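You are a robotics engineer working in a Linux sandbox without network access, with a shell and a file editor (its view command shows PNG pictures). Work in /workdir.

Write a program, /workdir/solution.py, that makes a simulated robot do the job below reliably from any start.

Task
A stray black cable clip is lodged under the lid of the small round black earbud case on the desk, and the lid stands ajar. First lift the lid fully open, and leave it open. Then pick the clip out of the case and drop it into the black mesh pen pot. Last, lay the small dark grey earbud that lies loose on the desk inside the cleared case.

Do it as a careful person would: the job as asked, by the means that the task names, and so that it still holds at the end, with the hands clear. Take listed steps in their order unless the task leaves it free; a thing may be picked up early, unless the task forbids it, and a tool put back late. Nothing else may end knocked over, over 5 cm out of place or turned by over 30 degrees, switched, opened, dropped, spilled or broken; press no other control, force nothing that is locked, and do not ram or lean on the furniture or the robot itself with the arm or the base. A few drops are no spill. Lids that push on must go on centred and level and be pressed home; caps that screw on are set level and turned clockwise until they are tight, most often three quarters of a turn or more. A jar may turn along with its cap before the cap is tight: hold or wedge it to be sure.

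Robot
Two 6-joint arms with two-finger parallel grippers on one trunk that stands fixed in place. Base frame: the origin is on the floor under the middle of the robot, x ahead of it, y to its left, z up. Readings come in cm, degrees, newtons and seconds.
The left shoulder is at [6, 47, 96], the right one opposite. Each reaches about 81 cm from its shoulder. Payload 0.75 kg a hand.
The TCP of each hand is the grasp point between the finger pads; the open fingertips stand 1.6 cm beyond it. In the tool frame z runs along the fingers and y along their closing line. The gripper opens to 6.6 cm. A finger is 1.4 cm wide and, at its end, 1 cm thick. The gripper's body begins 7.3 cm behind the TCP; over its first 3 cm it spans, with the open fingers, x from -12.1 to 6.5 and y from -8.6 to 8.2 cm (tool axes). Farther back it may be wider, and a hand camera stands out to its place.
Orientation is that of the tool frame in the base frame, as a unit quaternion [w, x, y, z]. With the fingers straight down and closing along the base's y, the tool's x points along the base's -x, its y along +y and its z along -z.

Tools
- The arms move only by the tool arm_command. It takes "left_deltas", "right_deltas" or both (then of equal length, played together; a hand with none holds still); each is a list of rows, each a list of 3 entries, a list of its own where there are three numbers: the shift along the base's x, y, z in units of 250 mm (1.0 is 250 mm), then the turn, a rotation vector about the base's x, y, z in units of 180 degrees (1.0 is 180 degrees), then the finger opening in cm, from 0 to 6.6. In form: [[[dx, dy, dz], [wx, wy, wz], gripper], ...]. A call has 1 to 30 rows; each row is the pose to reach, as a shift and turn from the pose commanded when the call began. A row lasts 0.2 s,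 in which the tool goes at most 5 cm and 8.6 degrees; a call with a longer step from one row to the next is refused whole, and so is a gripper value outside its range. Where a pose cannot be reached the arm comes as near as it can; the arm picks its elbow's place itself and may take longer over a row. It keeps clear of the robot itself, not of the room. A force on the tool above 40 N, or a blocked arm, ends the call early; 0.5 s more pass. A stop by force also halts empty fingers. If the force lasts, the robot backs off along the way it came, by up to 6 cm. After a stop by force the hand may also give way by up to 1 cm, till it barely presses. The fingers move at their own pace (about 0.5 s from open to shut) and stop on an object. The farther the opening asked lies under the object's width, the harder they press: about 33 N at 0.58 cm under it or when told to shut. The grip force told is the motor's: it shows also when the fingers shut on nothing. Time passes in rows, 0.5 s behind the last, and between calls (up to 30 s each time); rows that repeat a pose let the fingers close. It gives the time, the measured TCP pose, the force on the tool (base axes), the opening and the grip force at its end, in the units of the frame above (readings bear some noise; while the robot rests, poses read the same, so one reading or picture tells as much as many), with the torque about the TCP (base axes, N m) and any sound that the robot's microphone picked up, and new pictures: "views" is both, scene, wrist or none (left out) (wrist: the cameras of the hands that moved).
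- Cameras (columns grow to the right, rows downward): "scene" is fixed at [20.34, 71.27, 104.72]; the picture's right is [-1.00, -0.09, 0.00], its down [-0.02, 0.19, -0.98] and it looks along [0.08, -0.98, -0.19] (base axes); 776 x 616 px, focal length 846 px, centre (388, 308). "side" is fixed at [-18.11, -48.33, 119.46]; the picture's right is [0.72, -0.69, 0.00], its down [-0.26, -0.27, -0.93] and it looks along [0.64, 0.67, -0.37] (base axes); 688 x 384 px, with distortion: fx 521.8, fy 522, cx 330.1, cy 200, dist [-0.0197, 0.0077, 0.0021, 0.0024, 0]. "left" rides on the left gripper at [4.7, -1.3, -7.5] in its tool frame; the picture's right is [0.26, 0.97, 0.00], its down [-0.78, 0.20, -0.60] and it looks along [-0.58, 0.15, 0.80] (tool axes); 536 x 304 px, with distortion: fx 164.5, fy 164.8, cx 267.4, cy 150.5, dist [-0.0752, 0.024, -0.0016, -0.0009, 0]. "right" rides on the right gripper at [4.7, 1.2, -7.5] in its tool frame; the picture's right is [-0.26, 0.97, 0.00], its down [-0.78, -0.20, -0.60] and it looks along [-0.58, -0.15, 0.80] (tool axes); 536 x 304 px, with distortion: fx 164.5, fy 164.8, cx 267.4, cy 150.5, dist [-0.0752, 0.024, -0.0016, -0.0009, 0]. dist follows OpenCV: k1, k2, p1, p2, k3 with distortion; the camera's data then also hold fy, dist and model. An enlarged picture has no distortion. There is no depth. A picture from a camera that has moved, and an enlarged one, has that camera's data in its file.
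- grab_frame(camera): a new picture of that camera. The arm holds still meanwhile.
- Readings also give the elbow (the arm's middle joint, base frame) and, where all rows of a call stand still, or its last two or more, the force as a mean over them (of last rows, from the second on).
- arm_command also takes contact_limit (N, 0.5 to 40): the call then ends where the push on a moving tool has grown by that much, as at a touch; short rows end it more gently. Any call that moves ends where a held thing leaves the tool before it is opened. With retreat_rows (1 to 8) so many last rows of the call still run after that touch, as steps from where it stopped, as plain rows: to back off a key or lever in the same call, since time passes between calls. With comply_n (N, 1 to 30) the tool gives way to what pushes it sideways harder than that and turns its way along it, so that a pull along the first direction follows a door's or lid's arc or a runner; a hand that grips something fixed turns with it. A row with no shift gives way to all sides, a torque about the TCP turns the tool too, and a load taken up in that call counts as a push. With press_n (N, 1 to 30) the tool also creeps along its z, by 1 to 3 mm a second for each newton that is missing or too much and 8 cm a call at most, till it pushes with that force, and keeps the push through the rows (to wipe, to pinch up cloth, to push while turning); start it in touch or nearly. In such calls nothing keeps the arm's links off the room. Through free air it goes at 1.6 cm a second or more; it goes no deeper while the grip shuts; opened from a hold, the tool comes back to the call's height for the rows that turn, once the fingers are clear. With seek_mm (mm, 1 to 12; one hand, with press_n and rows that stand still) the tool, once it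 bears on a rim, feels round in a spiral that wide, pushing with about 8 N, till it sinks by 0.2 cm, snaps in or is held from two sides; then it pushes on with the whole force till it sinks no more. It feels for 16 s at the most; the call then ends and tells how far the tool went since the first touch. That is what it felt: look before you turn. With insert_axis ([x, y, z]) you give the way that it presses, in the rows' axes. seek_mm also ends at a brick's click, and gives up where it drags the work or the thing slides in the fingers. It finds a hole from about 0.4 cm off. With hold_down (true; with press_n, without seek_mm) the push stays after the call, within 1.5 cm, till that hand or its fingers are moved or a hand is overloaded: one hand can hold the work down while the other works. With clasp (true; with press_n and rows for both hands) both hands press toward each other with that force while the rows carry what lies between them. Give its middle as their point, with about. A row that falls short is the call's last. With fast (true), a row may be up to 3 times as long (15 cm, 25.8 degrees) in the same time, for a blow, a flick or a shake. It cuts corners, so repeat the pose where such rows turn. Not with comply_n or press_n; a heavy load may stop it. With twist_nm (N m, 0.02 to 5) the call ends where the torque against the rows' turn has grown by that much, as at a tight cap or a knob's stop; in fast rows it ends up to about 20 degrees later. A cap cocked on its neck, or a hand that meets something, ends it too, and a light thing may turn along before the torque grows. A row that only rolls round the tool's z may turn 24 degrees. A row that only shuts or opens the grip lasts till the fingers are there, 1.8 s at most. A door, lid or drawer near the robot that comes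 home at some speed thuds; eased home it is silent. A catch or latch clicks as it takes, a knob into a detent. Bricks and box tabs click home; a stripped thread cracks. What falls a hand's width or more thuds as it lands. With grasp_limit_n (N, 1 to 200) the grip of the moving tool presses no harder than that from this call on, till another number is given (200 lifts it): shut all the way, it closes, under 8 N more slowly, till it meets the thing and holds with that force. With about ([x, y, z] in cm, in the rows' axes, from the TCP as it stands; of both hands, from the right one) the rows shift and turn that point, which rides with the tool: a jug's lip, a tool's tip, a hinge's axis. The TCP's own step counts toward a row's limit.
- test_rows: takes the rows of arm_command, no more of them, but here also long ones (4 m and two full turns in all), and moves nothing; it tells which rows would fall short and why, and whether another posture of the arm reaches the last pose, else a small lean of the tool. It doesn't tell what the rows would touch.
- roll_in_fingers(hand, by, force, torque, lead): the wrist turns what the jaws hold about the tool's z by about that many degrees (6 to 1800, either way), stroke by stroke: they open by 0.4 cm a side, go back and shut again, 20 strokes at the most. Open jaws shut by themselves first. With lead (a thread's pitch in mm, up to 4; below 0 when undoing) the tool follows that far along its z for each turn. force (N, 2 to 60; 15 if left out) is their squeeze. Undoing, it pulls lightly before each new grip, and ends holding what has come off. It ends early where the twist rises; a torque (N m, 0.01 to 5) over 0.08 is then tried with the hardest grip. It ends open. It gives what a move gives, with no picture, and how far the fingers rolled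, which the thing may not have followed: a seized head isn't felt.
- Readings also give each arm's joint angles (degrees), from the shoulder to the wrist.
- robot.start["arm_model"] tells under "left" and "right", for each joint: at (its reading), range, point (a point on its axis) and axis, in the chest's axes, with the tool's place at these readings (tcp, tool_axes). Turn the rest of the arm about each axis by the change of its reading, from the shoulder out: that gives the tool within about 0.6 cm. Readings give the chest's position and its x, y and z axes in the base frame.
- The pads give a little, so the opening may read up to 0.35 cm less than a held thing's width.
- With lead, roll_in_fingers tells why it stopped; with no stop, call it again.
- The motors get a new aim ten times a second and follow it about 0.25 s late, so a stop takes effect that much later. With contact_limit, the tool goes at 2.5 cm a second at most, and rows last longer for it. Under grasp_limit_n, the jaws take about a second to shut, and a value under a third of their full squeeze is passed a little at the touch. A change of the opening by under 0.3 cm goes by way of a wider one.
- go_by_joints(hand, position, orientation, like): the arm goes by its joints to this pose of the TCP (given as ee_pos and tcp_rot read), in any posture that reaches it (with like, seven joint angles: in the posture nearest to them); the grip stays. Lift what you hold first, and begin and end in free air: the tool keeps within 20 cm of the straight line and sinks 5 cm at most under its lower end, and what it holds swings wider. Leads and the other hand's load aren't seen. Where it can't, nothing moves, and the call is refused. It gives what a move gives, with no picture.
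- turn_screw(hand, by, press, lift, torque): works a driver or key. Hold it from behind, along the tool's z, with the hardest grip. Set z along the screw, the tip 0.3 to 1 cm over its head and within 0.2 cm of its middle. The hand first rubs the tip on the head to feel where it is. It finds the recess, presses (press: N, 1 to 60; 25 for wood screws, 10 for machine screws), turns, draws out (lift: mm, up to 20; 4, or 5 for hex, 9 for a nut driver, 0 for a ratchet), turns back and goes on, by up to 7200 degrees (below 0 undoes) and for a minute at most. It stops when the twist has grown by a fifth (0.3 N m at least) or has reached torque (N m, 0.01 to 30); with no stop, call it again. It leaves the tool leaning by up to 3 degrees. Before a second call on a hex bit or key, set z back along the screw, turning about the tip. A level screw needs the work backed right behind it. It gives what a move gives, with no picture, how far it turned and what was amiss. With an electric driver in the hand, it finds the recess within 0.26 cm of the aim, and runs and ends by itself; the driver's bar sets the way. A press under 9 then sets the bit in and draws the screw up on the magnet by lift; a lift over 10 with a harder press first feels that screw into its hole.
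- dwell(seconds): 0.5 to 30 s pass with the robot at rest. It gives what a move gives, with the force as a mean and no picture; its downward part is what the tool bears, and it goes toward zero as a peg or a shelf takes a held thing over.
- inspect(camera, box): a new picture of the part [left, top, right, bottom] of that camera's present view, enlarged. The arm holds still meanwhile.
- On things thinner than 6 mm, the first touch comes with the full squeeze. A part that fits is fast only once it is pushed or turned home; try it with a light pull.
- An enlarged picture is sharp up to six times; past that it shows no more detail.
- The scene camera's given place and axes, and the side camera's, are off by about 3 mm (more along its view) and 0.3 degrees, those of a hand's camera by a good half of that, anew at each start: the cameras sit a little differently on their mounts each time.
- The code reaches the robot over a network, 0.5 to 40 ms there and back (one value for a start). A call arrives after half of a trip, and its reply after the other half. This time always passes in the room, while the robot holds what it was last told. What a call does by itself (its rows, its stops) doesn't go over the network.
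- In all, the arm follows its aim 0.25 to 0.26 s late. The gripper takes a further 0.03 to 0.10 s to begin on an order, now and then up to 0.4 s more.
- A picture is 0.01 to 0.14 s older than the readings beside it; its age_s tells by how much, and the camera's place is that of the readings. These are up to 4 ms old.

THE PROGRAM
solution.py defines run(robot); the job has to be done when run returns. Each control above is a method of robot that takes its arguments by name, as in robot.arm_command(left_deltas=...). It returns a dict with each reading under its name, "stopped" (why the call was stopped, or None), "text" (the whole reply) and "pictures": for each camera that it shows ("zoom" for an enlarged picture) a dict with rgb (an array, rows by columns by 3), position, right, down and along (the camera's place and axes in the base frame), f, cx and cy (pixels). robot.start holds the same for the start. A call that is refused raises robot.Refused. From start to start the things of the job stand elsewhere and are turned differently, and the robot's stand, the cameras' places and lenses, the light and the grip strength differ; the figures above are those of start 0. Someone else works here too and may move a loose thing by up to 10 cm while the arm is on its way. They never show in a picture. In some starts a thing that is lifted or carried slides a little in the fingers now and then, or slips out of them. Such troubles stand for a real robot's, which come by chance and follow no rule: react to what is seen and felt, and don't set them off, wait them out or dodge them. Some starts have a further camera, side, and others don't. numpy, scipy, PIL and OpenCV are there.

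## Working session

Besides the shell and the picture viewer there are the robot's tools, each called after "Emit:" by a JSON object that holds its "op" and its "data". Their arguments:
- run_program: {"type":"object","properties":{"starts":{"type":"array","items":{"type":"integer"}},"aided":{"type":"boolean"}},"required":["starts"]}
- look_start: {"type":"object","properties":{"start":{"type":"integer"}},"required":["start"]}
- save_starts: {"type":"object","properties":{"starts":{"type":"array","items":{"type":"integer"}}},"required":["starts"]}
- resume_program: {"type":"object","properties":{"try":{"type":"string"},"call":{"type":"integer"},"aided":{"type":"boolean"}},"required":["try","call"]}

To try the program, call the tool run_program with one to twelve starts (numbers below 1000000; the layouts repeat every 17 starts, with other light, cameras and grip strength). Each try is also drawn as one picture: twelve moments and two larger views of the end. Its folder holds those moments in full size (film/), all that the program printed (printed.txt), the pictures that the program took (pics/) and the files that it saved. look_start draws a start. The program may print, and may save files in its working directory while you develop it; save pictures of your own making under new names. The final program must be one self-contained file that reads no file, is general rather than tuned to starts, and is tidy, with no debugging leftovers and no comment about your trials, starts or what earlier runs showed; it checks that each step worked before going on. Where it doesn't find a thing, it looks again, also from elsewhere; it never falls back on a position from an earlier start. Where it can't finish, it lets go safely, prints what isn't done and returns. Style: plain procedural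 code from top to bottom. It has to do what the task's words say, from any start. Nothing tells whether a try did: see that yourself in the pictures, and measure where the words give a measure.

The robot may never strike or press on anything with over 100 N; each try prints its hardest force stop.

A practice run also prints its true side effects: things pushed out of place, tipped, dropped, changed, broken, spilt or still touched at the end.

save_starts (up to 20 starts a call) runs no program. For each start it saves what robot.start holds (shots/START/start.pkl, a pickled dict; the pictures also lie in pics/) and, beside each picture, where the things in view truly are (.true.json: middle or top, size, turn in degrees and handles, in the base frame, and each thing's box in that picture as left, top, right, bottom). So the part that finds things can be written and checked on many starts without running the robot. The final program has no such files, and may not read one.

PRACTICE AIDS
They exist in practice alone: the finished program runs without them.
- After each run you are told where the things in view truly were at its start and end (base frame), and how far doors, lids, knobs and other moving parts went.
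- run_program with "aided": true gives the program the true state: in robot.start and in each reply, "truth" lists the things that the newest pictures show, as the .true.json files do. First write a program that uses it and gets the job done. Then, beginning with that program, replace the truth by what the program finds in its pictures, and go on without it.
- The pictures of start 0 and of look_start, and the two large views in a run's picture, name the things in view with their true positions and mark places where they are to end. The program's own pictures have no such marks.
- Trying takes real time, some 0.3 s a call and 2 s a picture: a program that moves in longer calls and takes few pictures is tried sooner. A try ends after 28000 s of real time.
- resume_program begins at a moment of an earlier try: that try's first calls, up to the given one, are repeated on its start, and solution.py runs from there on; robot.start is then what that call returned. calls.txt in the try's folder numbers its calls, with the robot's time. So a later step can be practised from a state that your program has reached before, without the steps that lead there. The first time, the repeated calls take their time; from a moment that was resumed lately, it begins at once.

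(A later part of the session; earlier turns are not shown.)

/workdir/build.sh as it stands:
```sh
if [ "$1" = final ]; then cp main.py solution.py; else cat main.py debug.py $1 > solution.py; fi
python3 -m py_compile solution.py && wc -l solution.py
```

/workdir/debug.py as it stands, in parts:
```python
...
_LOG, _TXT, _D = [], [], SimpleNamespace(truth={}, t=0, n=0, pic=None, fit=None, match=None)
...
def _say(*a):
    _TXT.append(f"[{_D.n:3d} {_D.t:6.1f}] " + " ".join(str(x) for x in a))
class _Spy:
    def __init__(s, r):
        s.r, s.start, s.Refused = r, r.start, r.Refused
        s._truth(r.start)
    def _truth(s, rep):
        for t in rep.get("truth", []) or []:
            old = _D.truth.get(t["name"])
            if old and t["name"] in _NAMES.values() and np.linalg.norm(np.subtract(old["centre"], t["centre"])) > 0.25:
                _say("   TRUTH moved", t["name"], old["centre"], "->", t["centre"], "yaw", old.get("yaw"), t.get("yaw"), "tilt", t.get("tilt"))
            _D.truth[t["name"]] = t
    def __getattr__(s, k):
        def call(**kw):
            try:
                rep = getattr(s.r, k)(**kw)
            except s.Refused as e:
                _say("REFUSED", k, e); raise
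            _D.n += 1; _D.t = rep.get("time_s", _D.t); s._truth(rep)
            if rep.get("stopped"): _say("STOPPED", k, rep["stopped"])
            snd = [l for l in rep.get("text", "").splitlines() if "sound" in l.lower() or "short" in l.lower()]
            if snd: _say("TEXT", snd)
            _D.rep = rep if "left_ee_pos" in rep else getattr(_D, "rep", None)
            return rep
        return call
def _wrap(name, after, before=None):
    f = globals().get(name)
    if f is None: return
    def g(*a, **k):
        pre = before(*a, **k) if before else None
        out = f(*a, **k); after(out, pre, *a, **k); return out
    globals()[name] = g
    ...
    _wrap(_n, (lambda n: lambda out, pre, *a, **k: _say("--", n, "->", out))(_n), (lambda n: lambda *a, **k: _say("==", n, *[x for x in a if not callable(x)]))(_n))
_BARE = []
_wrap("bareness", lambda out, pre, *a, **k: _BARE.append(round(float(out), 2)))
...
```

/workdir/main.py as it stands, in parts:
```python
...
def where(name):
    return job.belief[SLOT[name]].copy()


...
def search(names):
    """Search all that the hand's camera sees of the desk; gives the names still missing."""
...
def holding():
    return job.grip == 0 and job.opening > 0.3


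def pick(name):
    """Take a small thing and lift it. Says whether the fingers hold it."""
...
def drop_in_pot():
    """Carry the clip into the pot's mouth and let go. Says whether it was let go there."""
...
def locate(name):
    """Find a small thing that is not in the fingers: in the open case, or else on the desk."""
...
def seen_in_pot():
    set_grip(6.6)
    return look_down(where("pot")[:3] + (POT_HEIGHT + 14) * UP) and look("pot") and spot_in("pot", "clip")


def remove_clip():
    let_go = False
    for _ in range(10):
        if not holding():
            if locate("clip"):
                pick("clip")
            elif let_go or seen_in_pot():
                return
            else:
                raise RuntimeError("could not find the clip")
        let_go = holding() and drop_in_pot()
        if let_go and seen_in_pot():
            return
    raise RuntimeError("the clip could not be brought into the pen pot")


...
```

```bash
cd /workdir; python3 - <<'E'
s=open('main.py').read()
def rep(a,b):
    global s
    assert s.count(a)==1,(s.count(a),a)
    s=s.replace(a,b)
rep('''    let_go = False
    for _ in range(10):
        if not holding():
            if locate("clip"):
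                pick("clip")
            elif let_go or seen_in_pot():
                return
            else:
                raise RuntimeError("could not find the clip")
        let_go = holding() and drop_in_pot()
        if let_go and seen_in_pot():
            return
    raise''','''    taken = let_go = False
    for _ in range(20):
        if holding():
            taken, let_go = True, drop_in_pot()
        elif taken and seen_in_pot():
            return
        elif locate("clip"):
            pick("clip")
        elif let_go:
            return
        else:
            raise RuntimeError("could not find the clip")
    raise''')
open('main.py','w').write(s)
d=open('debug.py').read()
d=d.replace('''            try:
                rep = getattr(s.r, k)(**kw)
''','''            try:
                rep = _inject(s.r, kw) if k == "arm_command" else None
                rep = rep or getattr(s.r, k)(**kw)
''')
d=d.replace('''class _Spy:''','''_FAULTS = {}  # case y (rounded) -> (thing, nth moving call while held, share of the rows)
_D.held, _D.count, _D.done = None, 0, False
def _inject(r, kw):
    rows = kw.get("left_deltas")
    if not _FAULTS or _D.done or not rows or not _D.held or not holding(): return None
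    thing, nth, share = _FAULTS[min(_FAULTS, key=lambda k: np.linalg.norm(np.subtract(k, _D.first)))]
    if thing != _D.held: return None
    _D.count += 1
    if _D.count < nth: return None
    _D.done = True
    r.arm_command(left_deltas=rows[:max(1, int(share * len(rows)))])
    r.arm_command(left_deltas=[[[0, 0, 0], [0, 0, 0], 3.0]] * 3)
    rep = dict(r.arm_command(left_deltas=[[[0, 0, 0], [0, 0, 0], 0]] * 3, views="wrist"))
    _say("INJECTED slip of", thing, "at", rep["left_ee_pos"]); rep["stopped"] = "injected slip"
    return rep
class _Spy:''')
d=d.replace('''_BARE = []''','''def _picking(name):
    _D.held = name
    if not hasattr(_D, "first"): _D.first = where("pot")[:2]
_wrap("pick", lambda *a, **k: None, _picking)
_BARE = []''')
d=d.replace("# case y (rounded)","# pot place")
open('debug.py','w').write(d)
open('brief.py','w').write('''"""python3 brief.py RUNPREFIX : one paragraph per run, only what is unusual"""
import sys,glob,re
for d in sorted(glob.glob(f'runs/{sys.argv[1]}*')):
    out=[];held=False;last='';qs={'case':[],'pot':[],'earbud':[],'clip':[]};fmax=0
    for l in open(d+'/log.txt'):
        l=re.sub(r' off \\[.*','',l.rstrip()).replace('np.float64','');l=re.sub(r'(\\.\\d\\d)\\d+',r'\\1',l);n=l[1:4].strip();t=l[13:].strip()
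        if t.startswith('grip 0 ->'):
            held=float(t.split()[3])>.3
            if 'lid' not in last: out.append('g'+t.split()[3])
        elif t.startswith('grip'): held=False
        elif 'TRUTH' in t:
            a,b=[eval(x) for x in re.findall(r'\\[[-\\d., ]+\\]',t)[:2]]
            if sum((p-q)**2 for p,q in zip(a[:2],b[:2]))**.5>2.5 and not (held and ('clip' in t or 'left earbud' in t) and b[2]>76.9): out.append(f'<{n} {t[12:]}>')
        elif t.startswith('=='):
            last=t
            if not any(k in t for k in ('search','check_case','survey','open_lid','remove_clip','stow','barred','make_way','find pot case')): out.append(f'|{n} '+t[3:].replace('earbud','bud'))
        elif any(k in t for k in ('STOPPED','REFUSED','Error','travel False','move False','TEXT','INJECT','pot_stayed','Traceback')): out.append(f'<<{n} {t[:110]}>>')
        elif t.startswith('choose'): out.append('c'+(t.split()[2] if 'None' not in t else 'None'))
        elif t.startswith('spot'): out.append('s'+t.split()[4]+('' if 'True' in t else '!'))
        elif t.startswith('measure') and ' OK ' in t: qs[t.split()[1]].append(float(t.split()[6]))
        elif t.startswith('measure') and ' no ' in t and 'search' not in last: out.append(f'<{n} no {t.split()[1]} q{t.split()[6]}>')
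        elif t.startswith(('travel True','move True')):
            m=[float(x) for x in re.search(r'miss \\[([^\\]]*)\\]',t).group(1).split()];F=eval(re.search(r'F (\\[[^\\]]*\\])',t).group(1));fmax=max(fmax,sum(f*f for f in F)**.5)
            if max(map(abs,m))>1.0: out.append(f'<{n} miss {m}>')
        elif t.startswith('real'): out.append(f'[{l[5:11].strip()}s, {t}]')
    print('##',d[5:],' '.join(out),'minq',{k:min(v) for k,v in qs.items() if v},f'F{fmax:.0f}')
''')
E
sh build.sh; python3 brief.py 014_start1
```

```text
1169 solution.py
## 014_start11 c0.8 c0.8 |30 push_lid c0.0 |42 locate clip s0.69 |46 pick clip c2.2 s0.66 s0.64 g1.02 |60 drop_in_pot <63 no pot q0.14> |67 find pot |81 drop_in_pot c4.5 |90 seen_in_pot s0.58 |96 pick bud c0.8 g1.55 |108 lay c0.5 |111 lay c0.4 |121 locate bud s0.61 [202.5s, real time 323 cpu 28] minq {'case': 0.83, 'pot': 0.48, 'earbud': 1.0} F25
## 014_start12 c1.8 c1.8 |25 push_lid c0.0 |37 locate clip s0.69 |41 pick clip c1.9 s0.67 s0.64 g1.01 |55 drop_in_pot c1.8 |64 seen_in_pot s0.58 |69 pick bud c2.1 g1.54 |80 lay c0.5 |90 locate bud s0.62 [158.8s, real time 278 cpu 20] minq {'case': 0.75, 'pot': 0.75, 'earbud': 0.88} F28
## 014_start13 c0.6 c1.0 |29 push_lid c0.6 |41 locate clip s0.67 |45 pick clip c1.9 s0.63 s0.61 g1.05 |59 drop_in_pot c2.8 |69 seen_in_pot s0.39 |74 pick bud c0.9 g1.53 |86 lay c0.1 |88 lay c0.9 |98 locate bud s0.58 [182.4s, real time 323 cpu 24] minq {'case': 0.83, 'pot': 0.64, 'earbud': 1.0} F19
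## 014_start15 c2.7 c2.7 |32 push_lid c0.6 |44 locate clip s0.70 |48 pick clip c2.1 s0.63 s0.62 g1.03 |61 drop_in_pot c2.8 |70 seen_in_pot s0.37 |75 pick bud c2.7 g1.52 |88 lay c0.2 |99 locate bud s0.58 [189.4s, real time 339 cpu 24] minq {'case': 0.83, 'pot': 0.52, 'earbud': 0.98} F23
## 014_start16 c0.4 c0.4 |26 push_lid c0.8 |38 locate clip s0.71 |42 pick clip c1.5 s0.68 s0.67 g1.02 |56 drop_in_pot c0.4 |66 seen_in_pot s0.65 |70 pick bud c0.4 g1.54 |81 lay c0.2 |91 locate bud s0.60 [174.1s, real time 278 cpu 20] minq {'case': 0.84, 'pot': 0.93, 'earbud': 0.97} F25
```

Emit:
{"op": "run_program", "data": {"starts": [101,102,103,104,105,106,107,108,109,110]}}

```text
start 101: the program ran to its end; ended at 177 s after 148 calls; force stops 0; side effects: none; picture: runs/015_start101/film.png
truly, at the start (base frame, cm): earbud case lid middle [40.7, 33.0, 78.8], turned to 24.8 degrees (shut 0.0, open 100.0); cable clip middle [40.0, 33.0, 76.4], turned -90.0 degrees; pen pot middle [32.2, 1.8, 80.2], turned -119.0 degrees; left earbud middle [40.6, 18.5, 75.6], turned 77.0 degrees; earbud case well top [40.0, 33.0, 76.1], turned -100.0 degrees; bench side speaker level knob middle [51.1, -36.2, 97.0], turned to 135.0 degrees (shut 0.0, open 270.0); grey laptop lid middle [40.8, -35.0, 77.0], turned to -0.0 degrees (shut 0.0, open 105.0); grey laptop middle [40.8, -35.1, 75.9], turned -147.0 degrees; bench side speaker power button middle [57.2, -22.1, 96.8], slid to -0.0 (shut 0.0, open 0.2); isolation pad middle [66.6, -34.3, 92.5], turned -112.0 degrees; bench side speaker middle [67.4, -34.6, 111.2], turned -112.0 degrees; receipt middle [60.4, -40.7, 75.4]; grey laptop charging plug middle [59.3, -31.5, 76.0], turned 123.0 degrees; earbud case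 middle [40.0, 33.0, 75.9], turned -90.0 degrees; lighter middle [66.4, -38.4, 75.9], turned -78.0 degrees; laptop fn key middle [45.6, 54.4, 76.6], slid to -0.0 (shut 0.0, open 0.1)
truly, at the end (base frame, cm): earbud case lid middle [46.4, 32.8, 79.8], turned to 100.0 degrees (shut 0.0, open 100.0); cable clip middle [32.3, 1.8, 76.0], turned -29.0 degrees; pen pot middle [32.2, 1.8, 80.2], turned -118.0 degrees; left earbud middle [41.7, 32.5, 76.4], turned 90.0 degrees; earbud case well top [41.6, 32.6, 76.1], turned -98.0 degrees; earbud case middle [41.6, 32.6, 75.9], turned -88.0 degrees; clear pen middle [57.7, 34.8, 76.3], turned -68.0 degrees; laptop second ctrl key middle [47.8, 51.9, 76.6], slid to -0.0 (shut 0.0, open 0.1); red video plug middle [54.6, 47.2, 76.0], turned 42.0 degrees; sticky note pad middle [59.6, 26.8, 75.7], turned -87.0 degrees; laptop fn key middle [45.6, 54.4, 76.6], slid to -0.0 (shut 0.0, open 0.1); laptop second shift key middle [48.7, 53.7, 76.6], slid to -0.0 (shut 0.0, open 0.1); laptop second alt key middle [43.7, 56.5, 76.6], slid to -0.0 (shut 0.0, open 0.1); bench side speaker level knob middle [51.1, -36.2, 97.0], turned to 135.0 degrees (shut 0.0, open 270.0); laptop enter key middle [50.4, 54.6, 76.6], slid to -0.0 (shut 0.0, open 0.1); laptop slash key middle [46.4, 56.3, 76.6], slid to -0.0 (shut 0.0, open 0.1)
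truly, parts that move: earbud case lid turns from 0 (shut) to 100 (open) degrees: 24.8 at the start, 24.8 to 100 on the way, 100 at the end; bench side speaker level knob turns from 0 (shut) to 270 (open) degrees: 135 at the start, 135 to 135 on the way, 135 at the end; grey laptop lid turns from 0 (shut) to 105 (open) degrees: -0 at the start, -0 to -0 on the way, -0 at the end; bench side speaker power button slides from 0 (shut) to 2 (open) mm: -0 at the start, -0 to -0 on the way, -0 at the end; laptop fn key slides from 0 (shut) to 1 (open) mm: -0 at the start, -0 to -0 on the way, -0 at the end; laptop second alt key slides from 0 (shut) to 1 (open) mm: -0 at the start, -0 to -0 on the way, -0 at the end; laptop second ctrl key slides from 0 (shut) to 1 (open) mm: -0 at the start, -0 to -0 on the way, -0 at the end; laptop space key slides from 0 (shut) to 1 (open) mm: -0 at the start, -0 to -0 on the way, -0 at the end

start 102: the program ran to its end; ended at 217 s after 179 calls; force stops 0; side effects: none; picture: runs/015_start102/film.png
truly, at the start (base frame, cm): earbud case lid middle [38.8, 10.0, 78.8], turned to 24.8 degrees (shut 0.0, open 100.0); cable clip middle [38.1, 10.0, 76.4], turned -90.0 degrees; pen pot middle [39.7, -10.9, 80.2], turned -82.0 degrees; left earbud middle [31.0, -9.4, 75.6], turned -5.0 degrees; earbud case well top [38.1, 10.0, 76.1], turned -100.0 degrees; earbud case middle [38.1, 10.0, 75.9], turned -90.0 degrees; bench side speaker power button middle [62.2, -27.1, 96.8], slid to -0.0 (shut 0.0, open 0.2); clear pen middle [62.7, 29.8, 76.3], turned -68.0 degrees; jack adapter middle [73.9, 17.7, 91.9], turned -40.0 degrees; sticky note pad middle [64.6, 21.8, 75.7], turned -87.0 degrees; usb adapter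 middle [73.7, 10.4, 91.8], turned -98.0 degrees; laptop second ctrl key middle [52.8, 46.9, 76.6], slid to -0.0 (shut 0.0, open 0.1); laptop fn key middle [50.6, 49.4, 76.6], slid to -0.0 (shut 0.0, open 0.1); monitor screen middle [77.8, 13.6, 108.2], turned to -0.0 degrees (shut 0.0, open 16.0); laptop second shift key middle [53.7, 48.7, 76.6], slid to -0.0 (shut 0.0, open 0.1); laptop second alt key middle [48.7, 51.5, 76.6], slid to -0.0 (shut 0.0, open 0.1)
truly, at the end (base frame, cm): earbud case lid middle [43.7, 9.6, 79.8], turned to 100.0 degrees (shut 0.0, open 100.0); cable clip middle [40.3, -12.1, 76.0], turned -15.0 degrees; pen pot middle [39.7, -10.9, 80.2], turned -82.0 degrees; left earbud middle [38.6, 9.4, 76.4], turned 90.0 degrees; earbud case well top [38.9, 9.4, 76.1], turned -98.0 degrees; earbud case middle [38.9, 9.4, 75.9], turned -88.0 degrees; bench side speaker level knob middle [56.1, -41.2, 97.0], turned to 135.0 degrees (shut 0.0, open 270.0); sticky note pad middle [64.6, 21.8, 75.7], turned -87.0 degrees; volume knob middle [69.6, 7.7, 77.8], turned to 0.0 degrees (shut 0.0, open 270.0); usb adapter middle [73.7, 10.4, 91.8], turned -98.0 degrees; clear pen middle [62.7, 29.8, 76.3], turned -68.0 degrees; mic gain knob middle [69.5, 0.7, 78.0], turned to 0.0 degrees (shut 0.0, open 270.0); jack adapter middle [73.9, 17.7, 91.9], turned -40.0 degrees; line gain knob middle [69.4, -3.8, 78.0], turned to 0.0 degrees (shut 0.0, open 270.0); grey laptop lid middle [45.7, -40.0, 77.0], turned to -0.0 degrees (shut 0.0, open 105.0); grey laptop middle [45.8, -40.1, 75.9], turned -147.0 degrees
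truly, parts that move: earbud case lid turns from 0 (shut) to 100 (open) degrees: 24.8 at the start, 24.8 to 100 on the way, 100 at the end; bench side speaker power button slides from 0 (shut) to 2 (open) mm: -0 at the start, -0 to -0 on the way, -0 at the end; laptop second ctrl key slides from 0 (shut) to 1 (open) mm: -0 at the start, -0 to -0 on the way, -0 at the end; laptop fn key slides from 0 (shut) to 1 (open) mm: -0 at the start, -0 to -0 on the way, -0 at the end; monitor screen turns from 0 (shut) to 16 (open) degrees: -0 at the start, -0 to -0 on the way, -0 at the end; laptop second shift key slides from 0 (shut) to 1 (open) mm: -0 at the start, -0 to -0 on the way, -0 at the end; laptop second alt key slides from 0 (shut) to 1 (open) mm: -0 at the start, -0 to -0 on the way, -0 at the end; grey laptop lid turns from 0 (shut) to 105 (open) degrees: -0 at the start, -0 to -0 on the way, -0 at the end

start 103: the program ran to its end; ended at 195 s after 148 calls; force stops 0; side effects: none; picture: runs/015_start103/film.png
truly, at the start (base frame, cm): earbud case lid middle [37.8, 15.0, 78.8], turned to 24.8 degrees (shut 0.0, open 100.0); cable clip middle [37.1, 15.0, 76.4], turned -90.0 degrees; pen pot middle [30.4, -2.6, 80.2], turned 157.0 degrees; left earbud middle [35.2, 6.1, 75.6], turned 97.0 degrees; earbud case well top [37.1, 15.0, 76.1], turned -100.0 degrees; earbud case middle [37.1, 15.0, 75.9], turned -90.0 degrees; bench side speaker power button middle [57.2, -22.1, 96.8], slid to -0.0 (shut 0.0, open 0.2); monitor dimmer button middle [70.7, 0.9, 94.7], slid to -0.0 (shut 0.0, open 0.2); monitor brighter button middle [70.8, -1.3, 94.7], slid to -0.0 (shut 0.0, open 0.2); bench side speaker level knob middle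 [51.1, -36.2, 97.0], turned to 135.0 degrees (shut 0.0, open 270.0); monitor power button middle [70.8, -3.7, 94.7], slid to -0.0 (shut 0.0, open 0.2); line gain knob middle [64.4, 1.2, 78.0], turned to 0.0 degrees (shut 0.0, open 270.0); mic gain knob middle [64.5, 5.7, 78.0], turned to 0.0 degrees (shut 0.0, open 270.0); tube cap middle [67.2, -17.9, 91.6], turned -76.0 degrees; mouse middle [62.8, -10.3, 77.4], turned -66.0 degrees; usb adapter middle [68.7, 15.4, 91.8], turned -98.0 degrees
truly, at the end (base frame, cm): earbud case lid middle [43.0, 14.5, 79.8], turned to 100.0 degrees (shut 0.0, open 100.0); cable clip middle [29.6, -2.1, 76.0], turned -30.0 degrees; pen pot middle [30.4, -2.6, 80.2], turned 157.0 degrees; left earbud middle [38.3, 14.2, 76.4], turned -119.0 degrees; earbud case well top [38.2, 14.5, 76.1], turned -100.0 degrees; earbud case middle [38.2, 14.5, 75.9], turned -90.0 degrees; bench side speaker level knob middle [51.1, -36.2, 97.0], turned to 135.0 degrees (shut 0.0, open 270.0); sticky note pad middle [59.6, 26.8, 75.7], turned -87.0 degrees; clear pen button middle [60.6, 27.6, 76.8], slid to -0.0 (shut 0.0, open 0.4); usb adapter middle [68.7, 15.4, 91.8], turned -98.0 degrees; volume knob middle [64.6, 12.7, 77.8], turned to 0.0 degrees (shut 0.0, open 270.0); jack adapter middle [68.9, 22.7, 91.9], turned -40.0 degrees; mic gain knob middle [64.5, 5.7, 78.0], turned to 0.0 degrees (shut 0.0, open 270.0); clear pen middle [57.7, 34.8, 76.3], turned -68.0 degrees; phantom power button middle [65.0, 7.7, 77.6], slid to -0.0 (shut 0.0, open 0.2); line gain knob middle [64.4, 1.2, 78.0], turned to 0.0 degrees (shut 0.0, open 270.0)
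truly, parts that move: earbud case lid turns from 0 (shut) to 100 (open) degrees: 24.8 at the start, 24.8 to 100 on the way, 100 at the end; bench side speaker power button slides from 0 (shut) to 2 (open) mm: -0 at the start, -0 to -0 on the way, -0 at the end; monitor dimmer button slides from 0 (shut) to 2 (open) mm: -0 at the start, -0 to -0 on the way, -0 at the end; monitor brighter button slides from 0 (shut) to 2 (open) mm: -0 at the start, -0 to -0 on the way, -0 at the end; bench side speaker level knob turns from 0 (shut) to 270 (open) degrees: 135 at the start, 135 to 135 on the way, 135 at the end; monitor power button slides from 0 (shut) to 2 (open) mm: -0 at the start, -0 to -0 on the way, -0 at the end; line gain knob turns from 0 (shut) to 270 (open) degrees: 0 at the start, 0 to 0 on the way, 0 at the end; mic gain knob turns from 0 (shut) to 270 (open) degrees: 0 at the start, 0 to 0 on the way, 0 at the end

start 104: the program ran to its end; ended at 206 s after 177 calls; force stops 0; side effects: none; picture: runs/015_start104/film.png
truly, at the start (base frame, cm): earbud case lid middle [40.7, 4.5, 78.8], turned to 24.8 degrees (shut 0.0, open 100.0); cable clip middle [40.0, 4.5, 76.4], turned -90.0 degrees; pen pot middle [41.0, -12.1, 80.2], turned -163.0 degrees; left earbud middle [50.8, 5.4, 75.6], turned 160.0 degrees; earbud case well top [40.0, 4.5, 76.1], turned -100.0 degrees; earbud case middle [40.0, 4.5, 75.9], turned -90.0 degrees; bench side speaker power button middle [57.2, -27.1, 96.8], slid to -0.0 (shut 0.0, open 0.2); usb adapter middle [68.7, 10.4, 91.8], turned -98.0 degrees; jack adapter middle [68.9, 17.7, 91.9], turned -40.0 degrees; sticky note pad middle [59.6, 21.8, 75.7], turned -87.0 degrees; clear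 pen middle [57.7, 29.8, 76.3], turned -68.0 degrees; monitor screen middle [72.8, 13.6, 108.2], turned to -0.0 degrees (shut 0.0, open 16.0); volume knob middle [64.6, 7.7, 77.8], turned to 0.0 degrees (shut 0.0, open 270.0); bench side speaker level knob middle [51.1, -41.2, 97.0], turned to 135.0 degrees (shut 0.0, open 270.0); mic gain knob middle [64.5, 0.7, 78.0], turned to 0.0 degrees (shut 0.0, open 270.0); phantom power button middle [65.0, 2.7, 77.6], slid to -0.0 (shut 0.0, open 0.2)
truly, at the end (base frame, cm): earbud case lid middle [45.4, 4.3, 79.8], turned to 100.0 degrees (shut 0.0, open 100.0); cable clip middle [41.5, -14.1, 76.0], turned 8.0 degrees; pen pot middle [41.0, -12.1, 80.2], turned -163.0 degrees; left earbud middle [40.3, 4.5, 76.4], turned -164.0 degrees; earbud case well top [40.6, 4.2, 76.1], turned -100.0 degrees; earbud case middle [40.6, 4.2, 75.9], turned -90.0 degrees; bench side speaker level knob middle [51.1, -41.2, 97.0], turned to 135.0 degrees (shut 0.0, open 270.0); usb adapter middle [68.7, 10.4, 91.8], turned -98.0 degrees; volume knob middle [64.6, 7.7, 77.8], turned to 0.0 degrees (shut 0.0, open 270.0); mic gain knob middle [64.5, 0.7, 78.0], turned to 0.0 degrees (shut 0.0, open 270.0); phantom power button middle [65.0, 2.7, 77.6], slid to -0.0 (shut 0.0, open 0.2); line gain knob middle [64.4, -3.8, 78.0], turned to 0.0 degrees (shut 0.0, open 270.0); sticky note pad middle [59.6, 21.8, 75.7], turned -87.0 degrees; jack adapter middle [68.9, 17.7, 91.9], turned -40.0 degrees; monitor dimmer button middle [70.7, -4.1, 94.7], slid to -0.0 (shut 0.0, open 0.2); monitor brighter button middle [70.8, -6.3, 94.7], slid to -0.0 (shut 0.0, open 0.2)
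truly, parts that move: earbud case lid turns from 0 (shut) to 100 (open) degrees: 24.8 at the start, 24.8 to 100 on the way, 100 at the end; bench side speaker power button slides from 0 (shut) to 2 (open) mm: -0 at the start, -0 to -0 on the way, -0 at the end; monitor screen turns from 0 (shut) to 16 (open) degrees: -0 at the start, -0 to -0 on the way, -0 at the end; volume knob turns from 0 (shut) to 270 (open) degrees: 0 at the start, 0 to 0 on the way, 0 at the end; bench side speaker level knob turns from 0 (shut) to 270 (open) degrees: 135 at the start, 135 to 135 on the way, 135 at the end; mic gain knob turns from 0 (shut) to 270 (open) degrees: 0 at the start, 0 to 0 on the way, 0 at the end; phantom power button slides from 0 (shut) to 2 (open) mm: -0 at the start, -0 to -0 on the way, -0 at the end; grey laptop lid turns from 0 (shut) to 105 (open) degrees: -0 at the start, -0 to -0 on the way, -0 at the end

start 105: the program ran to its end; ended at 297 s after 215 calls; force stops 0; side effects: none; picture: runs/015_start105/film.png
truly, at the start (base frame, cm): earbud case lid middle [45.7, 9.9, 78.8], turned to 24.8 degrees (shut 0.0, open 100.0); cable clip middle [45.0, 9.9, 76.4], turned -90.0 degrees; pen pot middle [37.6, -8.9, 80.2], turned -74.0 degrees; left earbud middle [56.7, 9.7, 75.6], turned -93.0 degrees; earbud case well top [45.0, 9.9, 76.1], turned -100.0 degrees; earbud case middle [45.0, 9.9, 75.9], turned -90.0 degrees; laptop second ctrl key middle [52.8, 31.9, 76.6], slid to -0.0 (shut 0.0, open 0.1); laptop fn key middle [50.6, 34.4, 76.6], slid to -0.0 (shut 0.0, open 0.1); laptop second alt key middle [48.7, 36.5, 76.6], slid to -0.0 (shut 0.0, open 0.1); laptop second shift key middle [53.7, 33.7, 76.6],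 slid to -0.0 (shut 0.0, open 0.1); laptop slash key middle [51.4, 36.3, 76.6], slid to -0.0 (shut 0.0, open 0.1); laptop full stop key middle [50.1, 37.7, 76.6], slid to -0.0 (shut 0.0, open 0.1); laptop comma key middle [48.9, 39.1, 76.6], slid to -0.0 (shut 0.0, open 0.1); laptop space key middle [44.0, 41.8, 76.6], slid to -0.0 (shut 0.0, open 0.1); laptop letter m key middle [47.6, 40.5, 76.6], slid to -0.0 (shut 0.0, open 0.1); laptop enter key middle [55.4, 34.6, 76.6], slid to -0.0 (shut 0.0, open 0.1)
truly, at the end (base frame, cm): earbud case lid middle [51.3, 9.6, 79.8], turned to 100.0 degrees (shut 0.0, open 100.0); cable clip middle [37.2, -10.5, 76.0], turned 74.0 degrees; pen pot middle [37.6, -8.9, 80.2], turned -74.0 degrees; left earbud middle [46.6, 9.5, 76.4], turned 180.0 degrees; earbud case well top [46.5, 9.6, 76.1], turned -100.0 degrees; earbud case middle [46.5, 9.6, 75.9], turned -90.0 degrees; clear pen middle [62.7, 14.8, 76.3], turned -68.0 degrees; sticky note pad middle [64.6, 6.8, 75.7], turned -87.0 degrees; laptop second ctrl key middle [52.8, 31.9, 76.6], slid to -0.0 (shut 0.0, open 0.1); red video plug middle [59.6, 27.2, 76.0], turned 42.0 degrees; jack adapter middle [73.8, 2.7, 91.9], turned -40.0 degrees; laptop fn key middle [50.6, 34.4, 76.6], slid to -0.0 (shut 0.0, open 0.1); laptop second shift key middle [53.7, 33.7, 76.6], slid to -0.0 (shut 0.0, open 0.1); laptop second alt key middle [48.7, 36.5, 76.6], slid to -0.0 (shut 0.0, open 0.1); laptop enter key middle [55.4, 34.6, 76.6], slid to -0.0 (shut 0.0, open 0.1); laptop slash key middle [51.4, 36.3, 76.6], slid to -0.0 (shut 0.0, open 0.1)
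truly, parts that move: earbud case lid turns from 0 (shut) to 100 (open) degrees: 24.8 at the start, 24.8 to 100 on the way, 100 at the end; laptop second ctrl key slides from 0 (shut) to 1 (open) mm: -0 at the start, -0 to -0 on the way, -0 at the end; laptop fn key slides from 0 (shut) to 1 (open) mm: -0 at the start, -0 to -0 on the way, -0 at the end; laptop second alt key slides from 0 (shut) to 1 (open) mm: -0 at the start, -0 to -0 on the way, -0 at the end; laptop second shift key slides from 0 (shut) to 1 (open) mm: -0 at the start, -0 to -0 on the way, -0 at the end; laptop slash key slides from 0 (shut) to 1 (open) mm: -0 at the start, -0 to -0 on the way, -0 at the end; laptop full stop key slides from 0 (shut) to 1 (open) mm: -0 at the start, -0 to -0 on the way, -0 at the end; laptop comma key slides from 0 (shut) to 1 (open) mm: -0 at the start, -0 to -0 on the way, -0 at the end

start 106: the program ran to its end; ended at 356 s after 249 calls; force stops 0; side effects: none; picture: runs/015_start106/film.png
truly, at the start (base frame, cm): earbud case lid middle [45.6, 15.0, 78.8], turned to 24.8 degrees (shut 0.0, open 100.0); cable clip middle [44.9, 15.0, 76.4], turned -90.0 degrees; pen pot middle [40.1, 3.7, 80.2], turned -179.0 degrees; left earbud middle [52.5, 14.0, 75.6], turned -103.0 degrees; earbud case well top [44.9, 15.0, 76.1], turned -100.0 degrees; bench side speaker power button middle [57.2, -22.1, 96.8], slid to -0.0 (shut 0.0, open 0.2); earbud case middle [44.9, 15.0, 75.9], turned -90.0 degrees; jack adapter middle [68.9, 22.7, 91.9], turned -40.0 degrees; laptop second ctrl key middle [47.8, 51.9, 76.6], slid to -0.0 (shut 0.0, open 0.1); clear pen middle [57.7, 34.8, 76.3], turned -68.0 degrees; monitor screen middle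 [72.8, 18.6, 108.2], turned to -0.0 degrees (shut 0.0, open 16.0); laptop fn key middle [45.6, 54.4, 76.6], slid to -0.0 (shut 0.0, open 0.1); laptop second shift key middle [48.7, 53.7, 76.6], slid to -0.0 (shut 0.0, open 0.1); red video plug middle [54.6, 47.2, 76.0], turned 42.0 degrees; laptop second alt key middle [43.7, 56.5, 76.6], slid to -0.0 (shut 0.0, open 0.1); laptop slash key middle [46.4, 56.3, 76.6], slid to -0.0 (shut 0.0, open 0.1)
truly, at the end (base frame, cm): earbud case lid middle [50.9, 14.9, 79.8], turned to 100.0 degrees (shut 0.0, open 100.0); cable clip middle [40.3, 3.5, 76.0], turned 153.0 degrees; pen pot middle [40.1, 3.7, 80.2], turned -179.0 degrees; left earbud middle [46.3, 15.5, 76.4], turned 75.0 degrees; earbud case well top [46.1, 15.5, 76.1], turned -106.0 degrees; earbud case middle [46.1, 15.5, 75.9], turned -96.0 degrees; usb adapter middle [68.7, 15.4, 91.8], turned -98.0 degrees; jack adapter middle [68.9, 22.7, 91.9], turned -40.0 degrees; sticky note pad middle [59.6, 26.8, 75.7], turned -87.0 degrees; volume knob middle [64.6, 12.7, 77.8], turned to 0.0 degrees (shut 0.0, open 270.0); mic gain knob middle [64.5, 5.7, 78.0], turned to 0.0 degrees (shut 0.0, open 270.0); clear pen middle [57.7, 34.8, 76.3], turned -68.0 degrees; bench side speaker level knob middle [51.1, -36.2, 97.0], turned to 135.0 degrees (shut 0.0, open 270.0); line gain knob middle [64.4, 1.2, 78.0], turned to 0.0 degrees (shut 0.0, open 270.0); monitor dimmer button middle [70.7, 0.9, 94.7], slid to -0.0 (shut 0.0, open 0.2); monitor screen middle [72.8, 18.6, 108.2], turned to -0.0 degrees (shut 0.0, open 16.0)
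truly, parts that move: earbud case lid turns from 0 (shut) to 100 (open) degrees: 24.8 at the start, 24.8 to 100 on the way, 100 at the end; bench side speaker power button slides from 0 (shut) to 2 (open) mm: -0 at the start, -0 to -0 on the way, -0 at the end; laptop second ctrl key slides from 0 (shut) to 1 (open) mm: -0 at the start, -0 to -0 on the way, -0 at the end; monitor screen turns from 0 (shut) to 16 (open) degrees: -0 at the start, -0 to -0 on the way, -0 at the end; laptop fn key slides from 0 (shut) to 1 (open) mm: -0 at the start, -0 to -0 on the way, -0 at the end; laptop second shift key slides from 0 (shut) to 1 (open) mm: -0 at the start, -0 to -0 on the way, -0 at the end; laptop second alt key slides from 0 (shut) to 1 (open) mm: -0 at the start, -0 to -0 on the way, -0 at the end; laptop slash key slides from 0 (shut) to 1 (open) mm: -0 at the start, -0 to -0 on the way, -0 at the end

start 107: the program ran to its end; ended at 192 s after 160 calls; force stops 0; side effects: none; picture: runs/015_start107/film.png
truly, at the start (base frame, cm): earbud case lid middle [45.7, 20.3, 78.8], turned to 24.8 degrees (shut 0.0, open 100.0); cable clip middle [45.0, 20.3, 76.4], turned -90.0 degrees; pen pot middle [41.7, -11.3, 80.2], turned 36.0 degrees; left earbud middle [42.1, 5.1, 75.6], turned -49.0 degrees; earbud case well top [45.0, 20.3, 76.1], turned -100.0 degrees; earbud case middle [45.0, 20.3, 75.9], turned -90.0 degrees; bench side speaker power button middle [62.2, -27.1, 96.8], slid to -0.0 (shut 0.0, open 0.2)
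truly, at the end (base frame, cm): earbud case lid middle [51.1, 20.5, 79.8], turned to 100.0 degrees (shut 0.0, open 100.0); cable clip middle [40.8, -10.0, 76.0], turned -34.0 degrees; pen pot middle [41.7, -11.3, 80.2], turned 36.0 degrees; left earbud middle [46.3, 20.2, 76.4], turned -91.0 degrees; earbud case well top [46.3, 20.5, 76.1], turned -99.0 degrees; earbud case middle [46.3, 20.5, 75.9], turned -89.0 degrees; clear pen middle [62.7, 29.8, 76.3], turned -68.0 degrees; sticky note pad middle [64.6, 21.8, 75.7], turned -87.0 degrees; jack adapter middle [73.8, 17.7, 91.9], turned -40.0 degrees; usb adapter middle [73.7, 10.4, 91.8], turned -98.0 degrees; red video plug middle [59.6, 42.2, 76.0], turned 42.0 degrees; laptop second ctrl key middle [52.8, 46.9, 76.6], slid to -0.0 (shut 0.0, open 0.1); volume knob middle [69.6, 7.8, 77.8], turned to 0.0 degrees (shut 0.0, open 270.0); laptop fn key middle [50.6, 49.4, 76.6], slid to -0.0 (shut 0.0, open 0.1); laptop second shift key middle [53.7, 48.7, 76.6], slid to -0.0 (shut 0.0, open 0.1); bench side speaker level knob middle [56.1, -41.2, 97.0], turned to 135.0 degrees (shut 0.0, open 270.0)
truly, parts that move: earbud case lid turns from 0 (shut) to 100 (open) degrees: 24.8 at the start, 24.8 to 100 on the way, 100 at the end; bench side speaker power button slides from 0 (shut) to 2 (open) mm: -0 at the start, -0 to -0 on the way, -0 at the end; bench side speaker level knob turns from 0 (shut) to 270 (open) degrees: 135 at the start, 135 to 135 on the way, 135 at the end; grey laptop lid turns from 0 (shut) to 105 (open) degrees: -0 at the start, -0 to -0 on the way, -0 at the end; line gain knob turns from 0 (shut) to 270 (open) degrees: 0 at the start, 0 to 0 on the way, 0 at the end; mic gain knob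 turns from 0 (shut) to 270 (open) degrees: 0 at the start, 0 to 0 on the way, 0 at the end; laptop second ctrl key slides from 0 (shut) to 1 (open) mm: -0 at the start, -0 to -0 on the way, -0 at the end; laptop fn key slides from 0 (shut) to 1 (open) mm: -0 at the start, -0 to -0 on the way, -0 at the end

start 108: the program ran to its end; ended at 289 s after 225 calls; force stops 0; side effects: none; picture: runs/015_start108/film.png
truly, at the start (base frame, cm): earbud case lid middle [45.7, 16.6, 78.8], turned to 24.8 degrees (shut 0.0, open 100.0); cable clip middle [45.0, 16.6, 76.4], turned -90.0 degrees; pen pot middle [37.6, -10.2, 80.2], turned 144.0 degrees; left earbud middle [56.6, 13.5, 75.6], turned 101.0 degrees; earbud case well top [45.0, 16.6, 76.1], turned -100.0 degrees; laptop second ctrl key middle [52.8, 46.9, 76.6], slid to -0.0 (shut 0.0, open 0.1); laptop fn key middle [50.6, 49.4, 76.6], slid to -0.0 (shut 0.0, open 0.1); laptop second alt key middle [48.7, 51.5, 76.6], slid to -0.0 (shut 0.0, open 0.1); laptop second shift key middle [53.7, 48.7, 76.6], slid to -0.0 (shut 0.0, open 0.1); laptop slash key middle [51.4, 51.3, 76.6], slid to -0.0 (shut 0.0, open 0.1); laptop full stop key middle [50.1, 52.7, 76.6], slid to -0.0 (shut 0.0, open 0.1); earbud case middle [45.0, 16.6, 75.9], turned -90.0 degrees; laptop comma key middle [48.9, 54.1, 76.6], slid to -0.0 (shut 0.0, open 0.1); laptop enter key middle [55.4, 49.6, 76.6], slid to -0.0 (shut 0.0, open 0.1); laptop quote key middle [53.4, 51.9, 76.6], slid to -0.0 (shut 0.0, open 0.1); laptop letter m key middle [47.6, 55.5, 76.6], slid to -0.0 (shut 0.0, open 0.1)
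truly, at the end (base frame, cm): earbud case lid middle [50.5, 16.5, 79.8], turned to 100.0 degrees (shut 0.0, open 100.0); cable clip middle [37.2, -10.1, 76.0], turned 135.0 degrees; pen pot middle [37.6, -10.2, 80.2], turned 144.0 degrees; left earbud middle [45.5, 16.5, 76.4], turned 91.0 degrees; earbud case well top [45.7, 16.5, 76.1], turned -99.0 degrees; earbud case middle [45.7, 16.5, 75.9], turned -89.0 degrees; sticky note pad middle [64.6, 21.8, 75.7], turned -87.0 degrees; clear pen middle [62.7, 29.8, 76.3], turned -68.0 degrees; jack adapter middle [73.9, 17.7, 91.9], turned -40.0 degrees; usb adapter middle [73.7, 10.4, 91.8], turned -98.0 degrees; volume knob middle [69.6, 7.7, 77.8], turned to 0.0 degrees (shut 0.0, open 270.0); phantom power button middle [70.0, 2.7, 77.6], slid to -0.0 (shut 0.0, open 0.2); bench side speaker level knob middle [56.1, -41.2, 97.0], turned to 135.0 degrees (shut 0.0, open 270.0); mic gain knob middle [69.5, 0.7, 78.0], turned to 0.0 degrees (shut 0.0, open 270.0); red video plug middle [59.6, 42.2, 76.0], turned 42.0 degrees; laptop second ctrl key middle [52.8, 46.9, 76.6], slid to -0.0 (shut 0.0, open 0.1)
truly, parts that move: earbud case lid turns from 0 (shut) to 100 (open) degrees: 24.8 at the start, 24.8 to 100 on the way, 100 at the end; laptop second ctrl key slides from 0 (shut) to 1 (open) mm: -0 at the start, -0 to -0 on the way, -0 at the end; laptop fn key slides from 0 (shut) to 1 (open) mm: -0 at the start, -0 to -0 on the way, -0 at the end; laptop second alt key slides from 0 (shut) to 1 (open) mm: -0 at the start, -0 to -0 on the way, -0 at the end; laptop second shift key slides from 0 (shut) to 1 (open) mm: -0 at the start, -0 to -0 on the way, -0 at the end; laptop slash key slides from 0 (shut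) to 1 (open) mm: -0 at the start, -0 to -0 on the way, -0 at the end; laptop full stop key slides from 0 (shut) to 1 (open) mm: -0 at the start, -0 to -0 on the way, -0 at the end; laptop comma key slides from 0 (shut) to 1 (open) mm: -0 at the start, -0 to -0 on the way, -0 at the end

start 109: the program ran to its end; ended at 145 s after 124 calls; force stops 0; side effects: none; picture: runs/015_start109/film.png
truly, at the start (base frame, cm): earbud case lid middle [45.7, 17.2, 78.8], turned to 24.8 degrees (shut 0.0, open 100.0); cable clip middle [45.0, 17.2, 76.4], turned -90.0 degrees; pen pot middle [45.9, 7.6, 80.2], turned 3.0 degrees; left earbud middle [55.2, 9.9, 75.6], turned 133.0 degrees; earbud case well top [45.0, 17.2, 76.1], turned -100.0 degrees; earbud case middle [45.0, 17.2, 75.9], turned -90.0 degrees; laptop second alt key middle [48.7, 46.5, 76.6], slid to -0.0 (shut 0.0, open 0.1); laptop fn key middle [50.6, 44.4, 76.6], slid to -0.0 (shut 0.0, open 0.1); laptop second ctrl key middle [52.8, 41.9, 76.6], slid to -0.0 (shut 0.0, open 0.1); laptop space key middle [44.0, 51.8, 76.6], slid to -0.0 (shut 0.0, open 0.1); laptop full stop key middle [50.1, 47.7, 76.6], slid to -0.0 (shut 0.0, open 0.1); laptop slash key middle [51.4, 46.3, 76.6], slid to -0.0 (shut 0.0, open 0.1); laptop second shift key middle [53.7, 43.7, 76.6], slid to -0.0 (shut 0.0, open 0.1); black laptop middle [45.2, 51.5, 75.9], turned -48.0 degrees; laptop letter b key middle [45.1, 53.4, 76.6], slid to -0.0 (shut 0.0, open 0.1)
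truly, at the end (base frame, cm): earbud case lid middle [50.1, 17.2, 79.8], turned to 100.0 degrees (shut 0.0, open 100.0); cable clip middle [45.9, 7.7, 76.0], turned -30.0 degrees; pen pot middle [45.9, 7.6, 80.2], turned 3.0 degrees; left earbud middle [55.2, 9.9, 75.6], turned 133.0 degrees; earbud case well top [45.3, 17.6, 76.1], turned -105.0 degrees; earbud case middle [45.3, 17.6, 75.9], turned -95.0 degrees; sticky note pad middle [64.6, 16.8, 75.7], turned -87.0 degrees; clear pen button middle [65.6, 17.6, 76.8], slid to -0.0 (shut 0.0, open 0.4); usb adapter middle [73.7, 5.4, 91.8], turned -98.0 degrees; jack adapter middle [73.8, 12.7, 91.9], turned -40.0 degrees; clear pen middle [62.7, 24.8, 76.3], turned -68.0 degrees; volume knob middle [69.6, 2.7, 77.8], turned to 0.0 degrees (shut 0.0, open 270.0); phantom power button middle [70.0, -2.3, 77.6], slid to -0.0 (shut 0.0, open 0.2); mic gain knob middle [69.5, -4.3, 78.0], turned to 0.0 degrees (shut 0.0, open 270.0); line gain knob middle [69.4, -8.8, 78.0], turned to 0.0 degrees (shut 0.0, open 270.0); monitor dimmer button middle [75.7, -9.1, 94.7], slid to -0.0 (shut 0.0, open 0.2)
truly, parts that move: earbud case lid turns from 0 (shut) to 100 (open) degrees: 24.8 at the start, 24.8 to 100 on the way, 100 at the end; laptop second alt key slides from 0 (shut) to 1 (open) mm: -0 at the start, -0 to -0 on the way, -0 at the end; laptop fn key slides from 0 (shut) to 1 (open) mm: -0 at the start, -0 to -0 on the way, -0 at the end; laptop second ctrl key slides from 0 (shut) to 1 (open) mm: -0 at the start, -0 to -0 on the way, -0 at the end; laptop space key slides from 0 (shut) to 1 (open) mm: -0 at the start, -0 to -0 on the way, -0 at the end; laptop full stop key slides from 0 (shut) to 1 (open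) mm: -0 at the start, -0 to -0 on the way, -0 at the end; laptop slash key slides from 0 (shut) to 1 (open) mm: -0 at the start, -0 to -0 on the way, -0 at the end; laptop second shift key slides from 0 (shut) to 1 (open) mm: -0 at the start, -0 to -0 on the way, -0 at the end
Stopped: there is no room to grip the earbud. Not done: lay the earbud in the case; leave the lid open.

start 110: the program ran to its end; ended at 145 s after 111 calls; force stops 0; side effects: none; picture: runs/015_start110/film.png
truly, at the start (base frame, cm): earbud case lid middle [45.7, 22.1, 78.8], turned to 24.8 degrees (shut 0.0, open 100.0); cable clip middle [45.0, 22.1, 76.4], turned -90.0 degrees; pen pot middle [38.8, -0.4, 80.2], turned 37.0 degrees; left earbud middle [50.4, 2.9, 75.6], turned -64.0 degrees; earbud case well top [45.0, 22.1, 76.1], turned -100.0 degrees; earbud case middle [45.0, 22.1, 75.9], turned -90.0 degrees; laptop second ctrl key middle [52.8, 46.9, 76.6], slid to -0.0 (shut 0.0, open 0.1); laptop fn key middle [50.6, 49.4, 76.6], slid to -0.0 (shut 0.0, open 0.1); laptop second shift key middle [53.7, 48.7, 76.6], slid to -0.0 (shut 0.0, open 0.1); bench side speaker power button middle [62.2, -27.1, 96.8], slid to -0.0 (shut 0.0, open 0.2); laptop space key middle [44.0, 56.8, 76.6], slid to -0.0 (shut 0.0, open 0.1); laptop letter m key middle [47.6, 55.5, 76.6], slid to -0.0 (shut 0.0, open 0.1); laptop enter key middle [55.4, 49.6, 76.6], slid to -0.0 (shut 0.0, open 0.1); red video plug middle [59.6, 42.2, 76.0], turned 42.0 degrees; clear pen middle [62.7, 29.8, 76.3], turned -68.0 degrees; black laptop middle [45.2, 56.5, 75.9], turned -48.0 degrees
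truly, at the end (base frame, cm): earbud case lid middle [50.4, 22.0, 79.8], turned to 100.0 degrees (shut 0.0, open 100.0); cable clip middle [38.5, -0.2, 76.0], turned 150.0 degrees; pen pot middle [38.8, -0.4, 80.2], turned 37.0 degrees; left earbud middle [50.4, 2.9, 75.6], turned -64.0 degrees; earbud case well top [45.6, 22.0, 76.1], turned -101.0 degrees; earbud case middle [45.6, 22.0, 75.9], turned -91.0 degrees; bench side speaker level knob middle [56.1, -41.2, 97.0], turned to 135.0 degrees (shut 0.0, open 270.0); mic gain knob middle [69.5, 0.8, 78.0], turned to 0.0 degrees (shut 0.0, open 270.0); line gain knob middle [69.4, -3.7, 78.0], turned to 0.0 degrees (shut 0.0, open 270.0); volume knob middle [69.6, 7.8, 77.8], turned to 0.0 degrees (shut 0.0, open 270.0); usb adapter middle [73.7, 10.4, 91.8], turned -98.0 degrees; bench side speaker power button middle [62.2, -27.1, 96.8], slid to -0.0 (shut 0.0, open 0.2); mouse middle [67.8, -15.3, 77.4], turned -66.0 degrees; sticky note pad middle [64.6, 21.8, 75.7], turned -87.0 degrees; mouse click button middle [69.8, -13.0, 78.0], slid to -0.0 (shut 0.0, open 0.1); jack adapter middle [73.8, 17.7, 91.9], turned -40.0 degrees
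truly, parts that move: earbud case lid turns from 0 (shut) to 100 (open) degrees: 24.8 at the start, 24.8 to 100 on the way, 100 at the end; laptop second ctrl key slides from 0 (shut) to 1 (open) mm: -0 at the start, -0 to -0 on the way, -0 at the end; laptop fn key slides from 0 (shut) to 1 (open) mm: -0 at the start, -0 to -0 on the way, -0 at the end; laptop second shift key slides from 0 (shut) to 1 (open) mm: -0 at the start, -0 to -0 on the way, -0 at the end; bench side speaker power button slides from 0 (shut) to 2 (open) mm: -0 at the start, -0 to -0 on the way, -0 at the end; laptop space key slides from 0 (shut) to 1 (open) mm: -0 at the start, -0 to -0 on the way, -0 at the end; laptop letter m key slides from 0 (shut) to 1 (open) mm: -0 at the start, -0 to -0 on the way, -0 at the end; laptop enter key slides from 0 (shut) to 1 (open) mm: -0 at the start, -0 to -0 on the way, -0 at the end
Stopped: there is no room to grip the earbud. Not done: lay the earbud in the case; leave the lid open.
```

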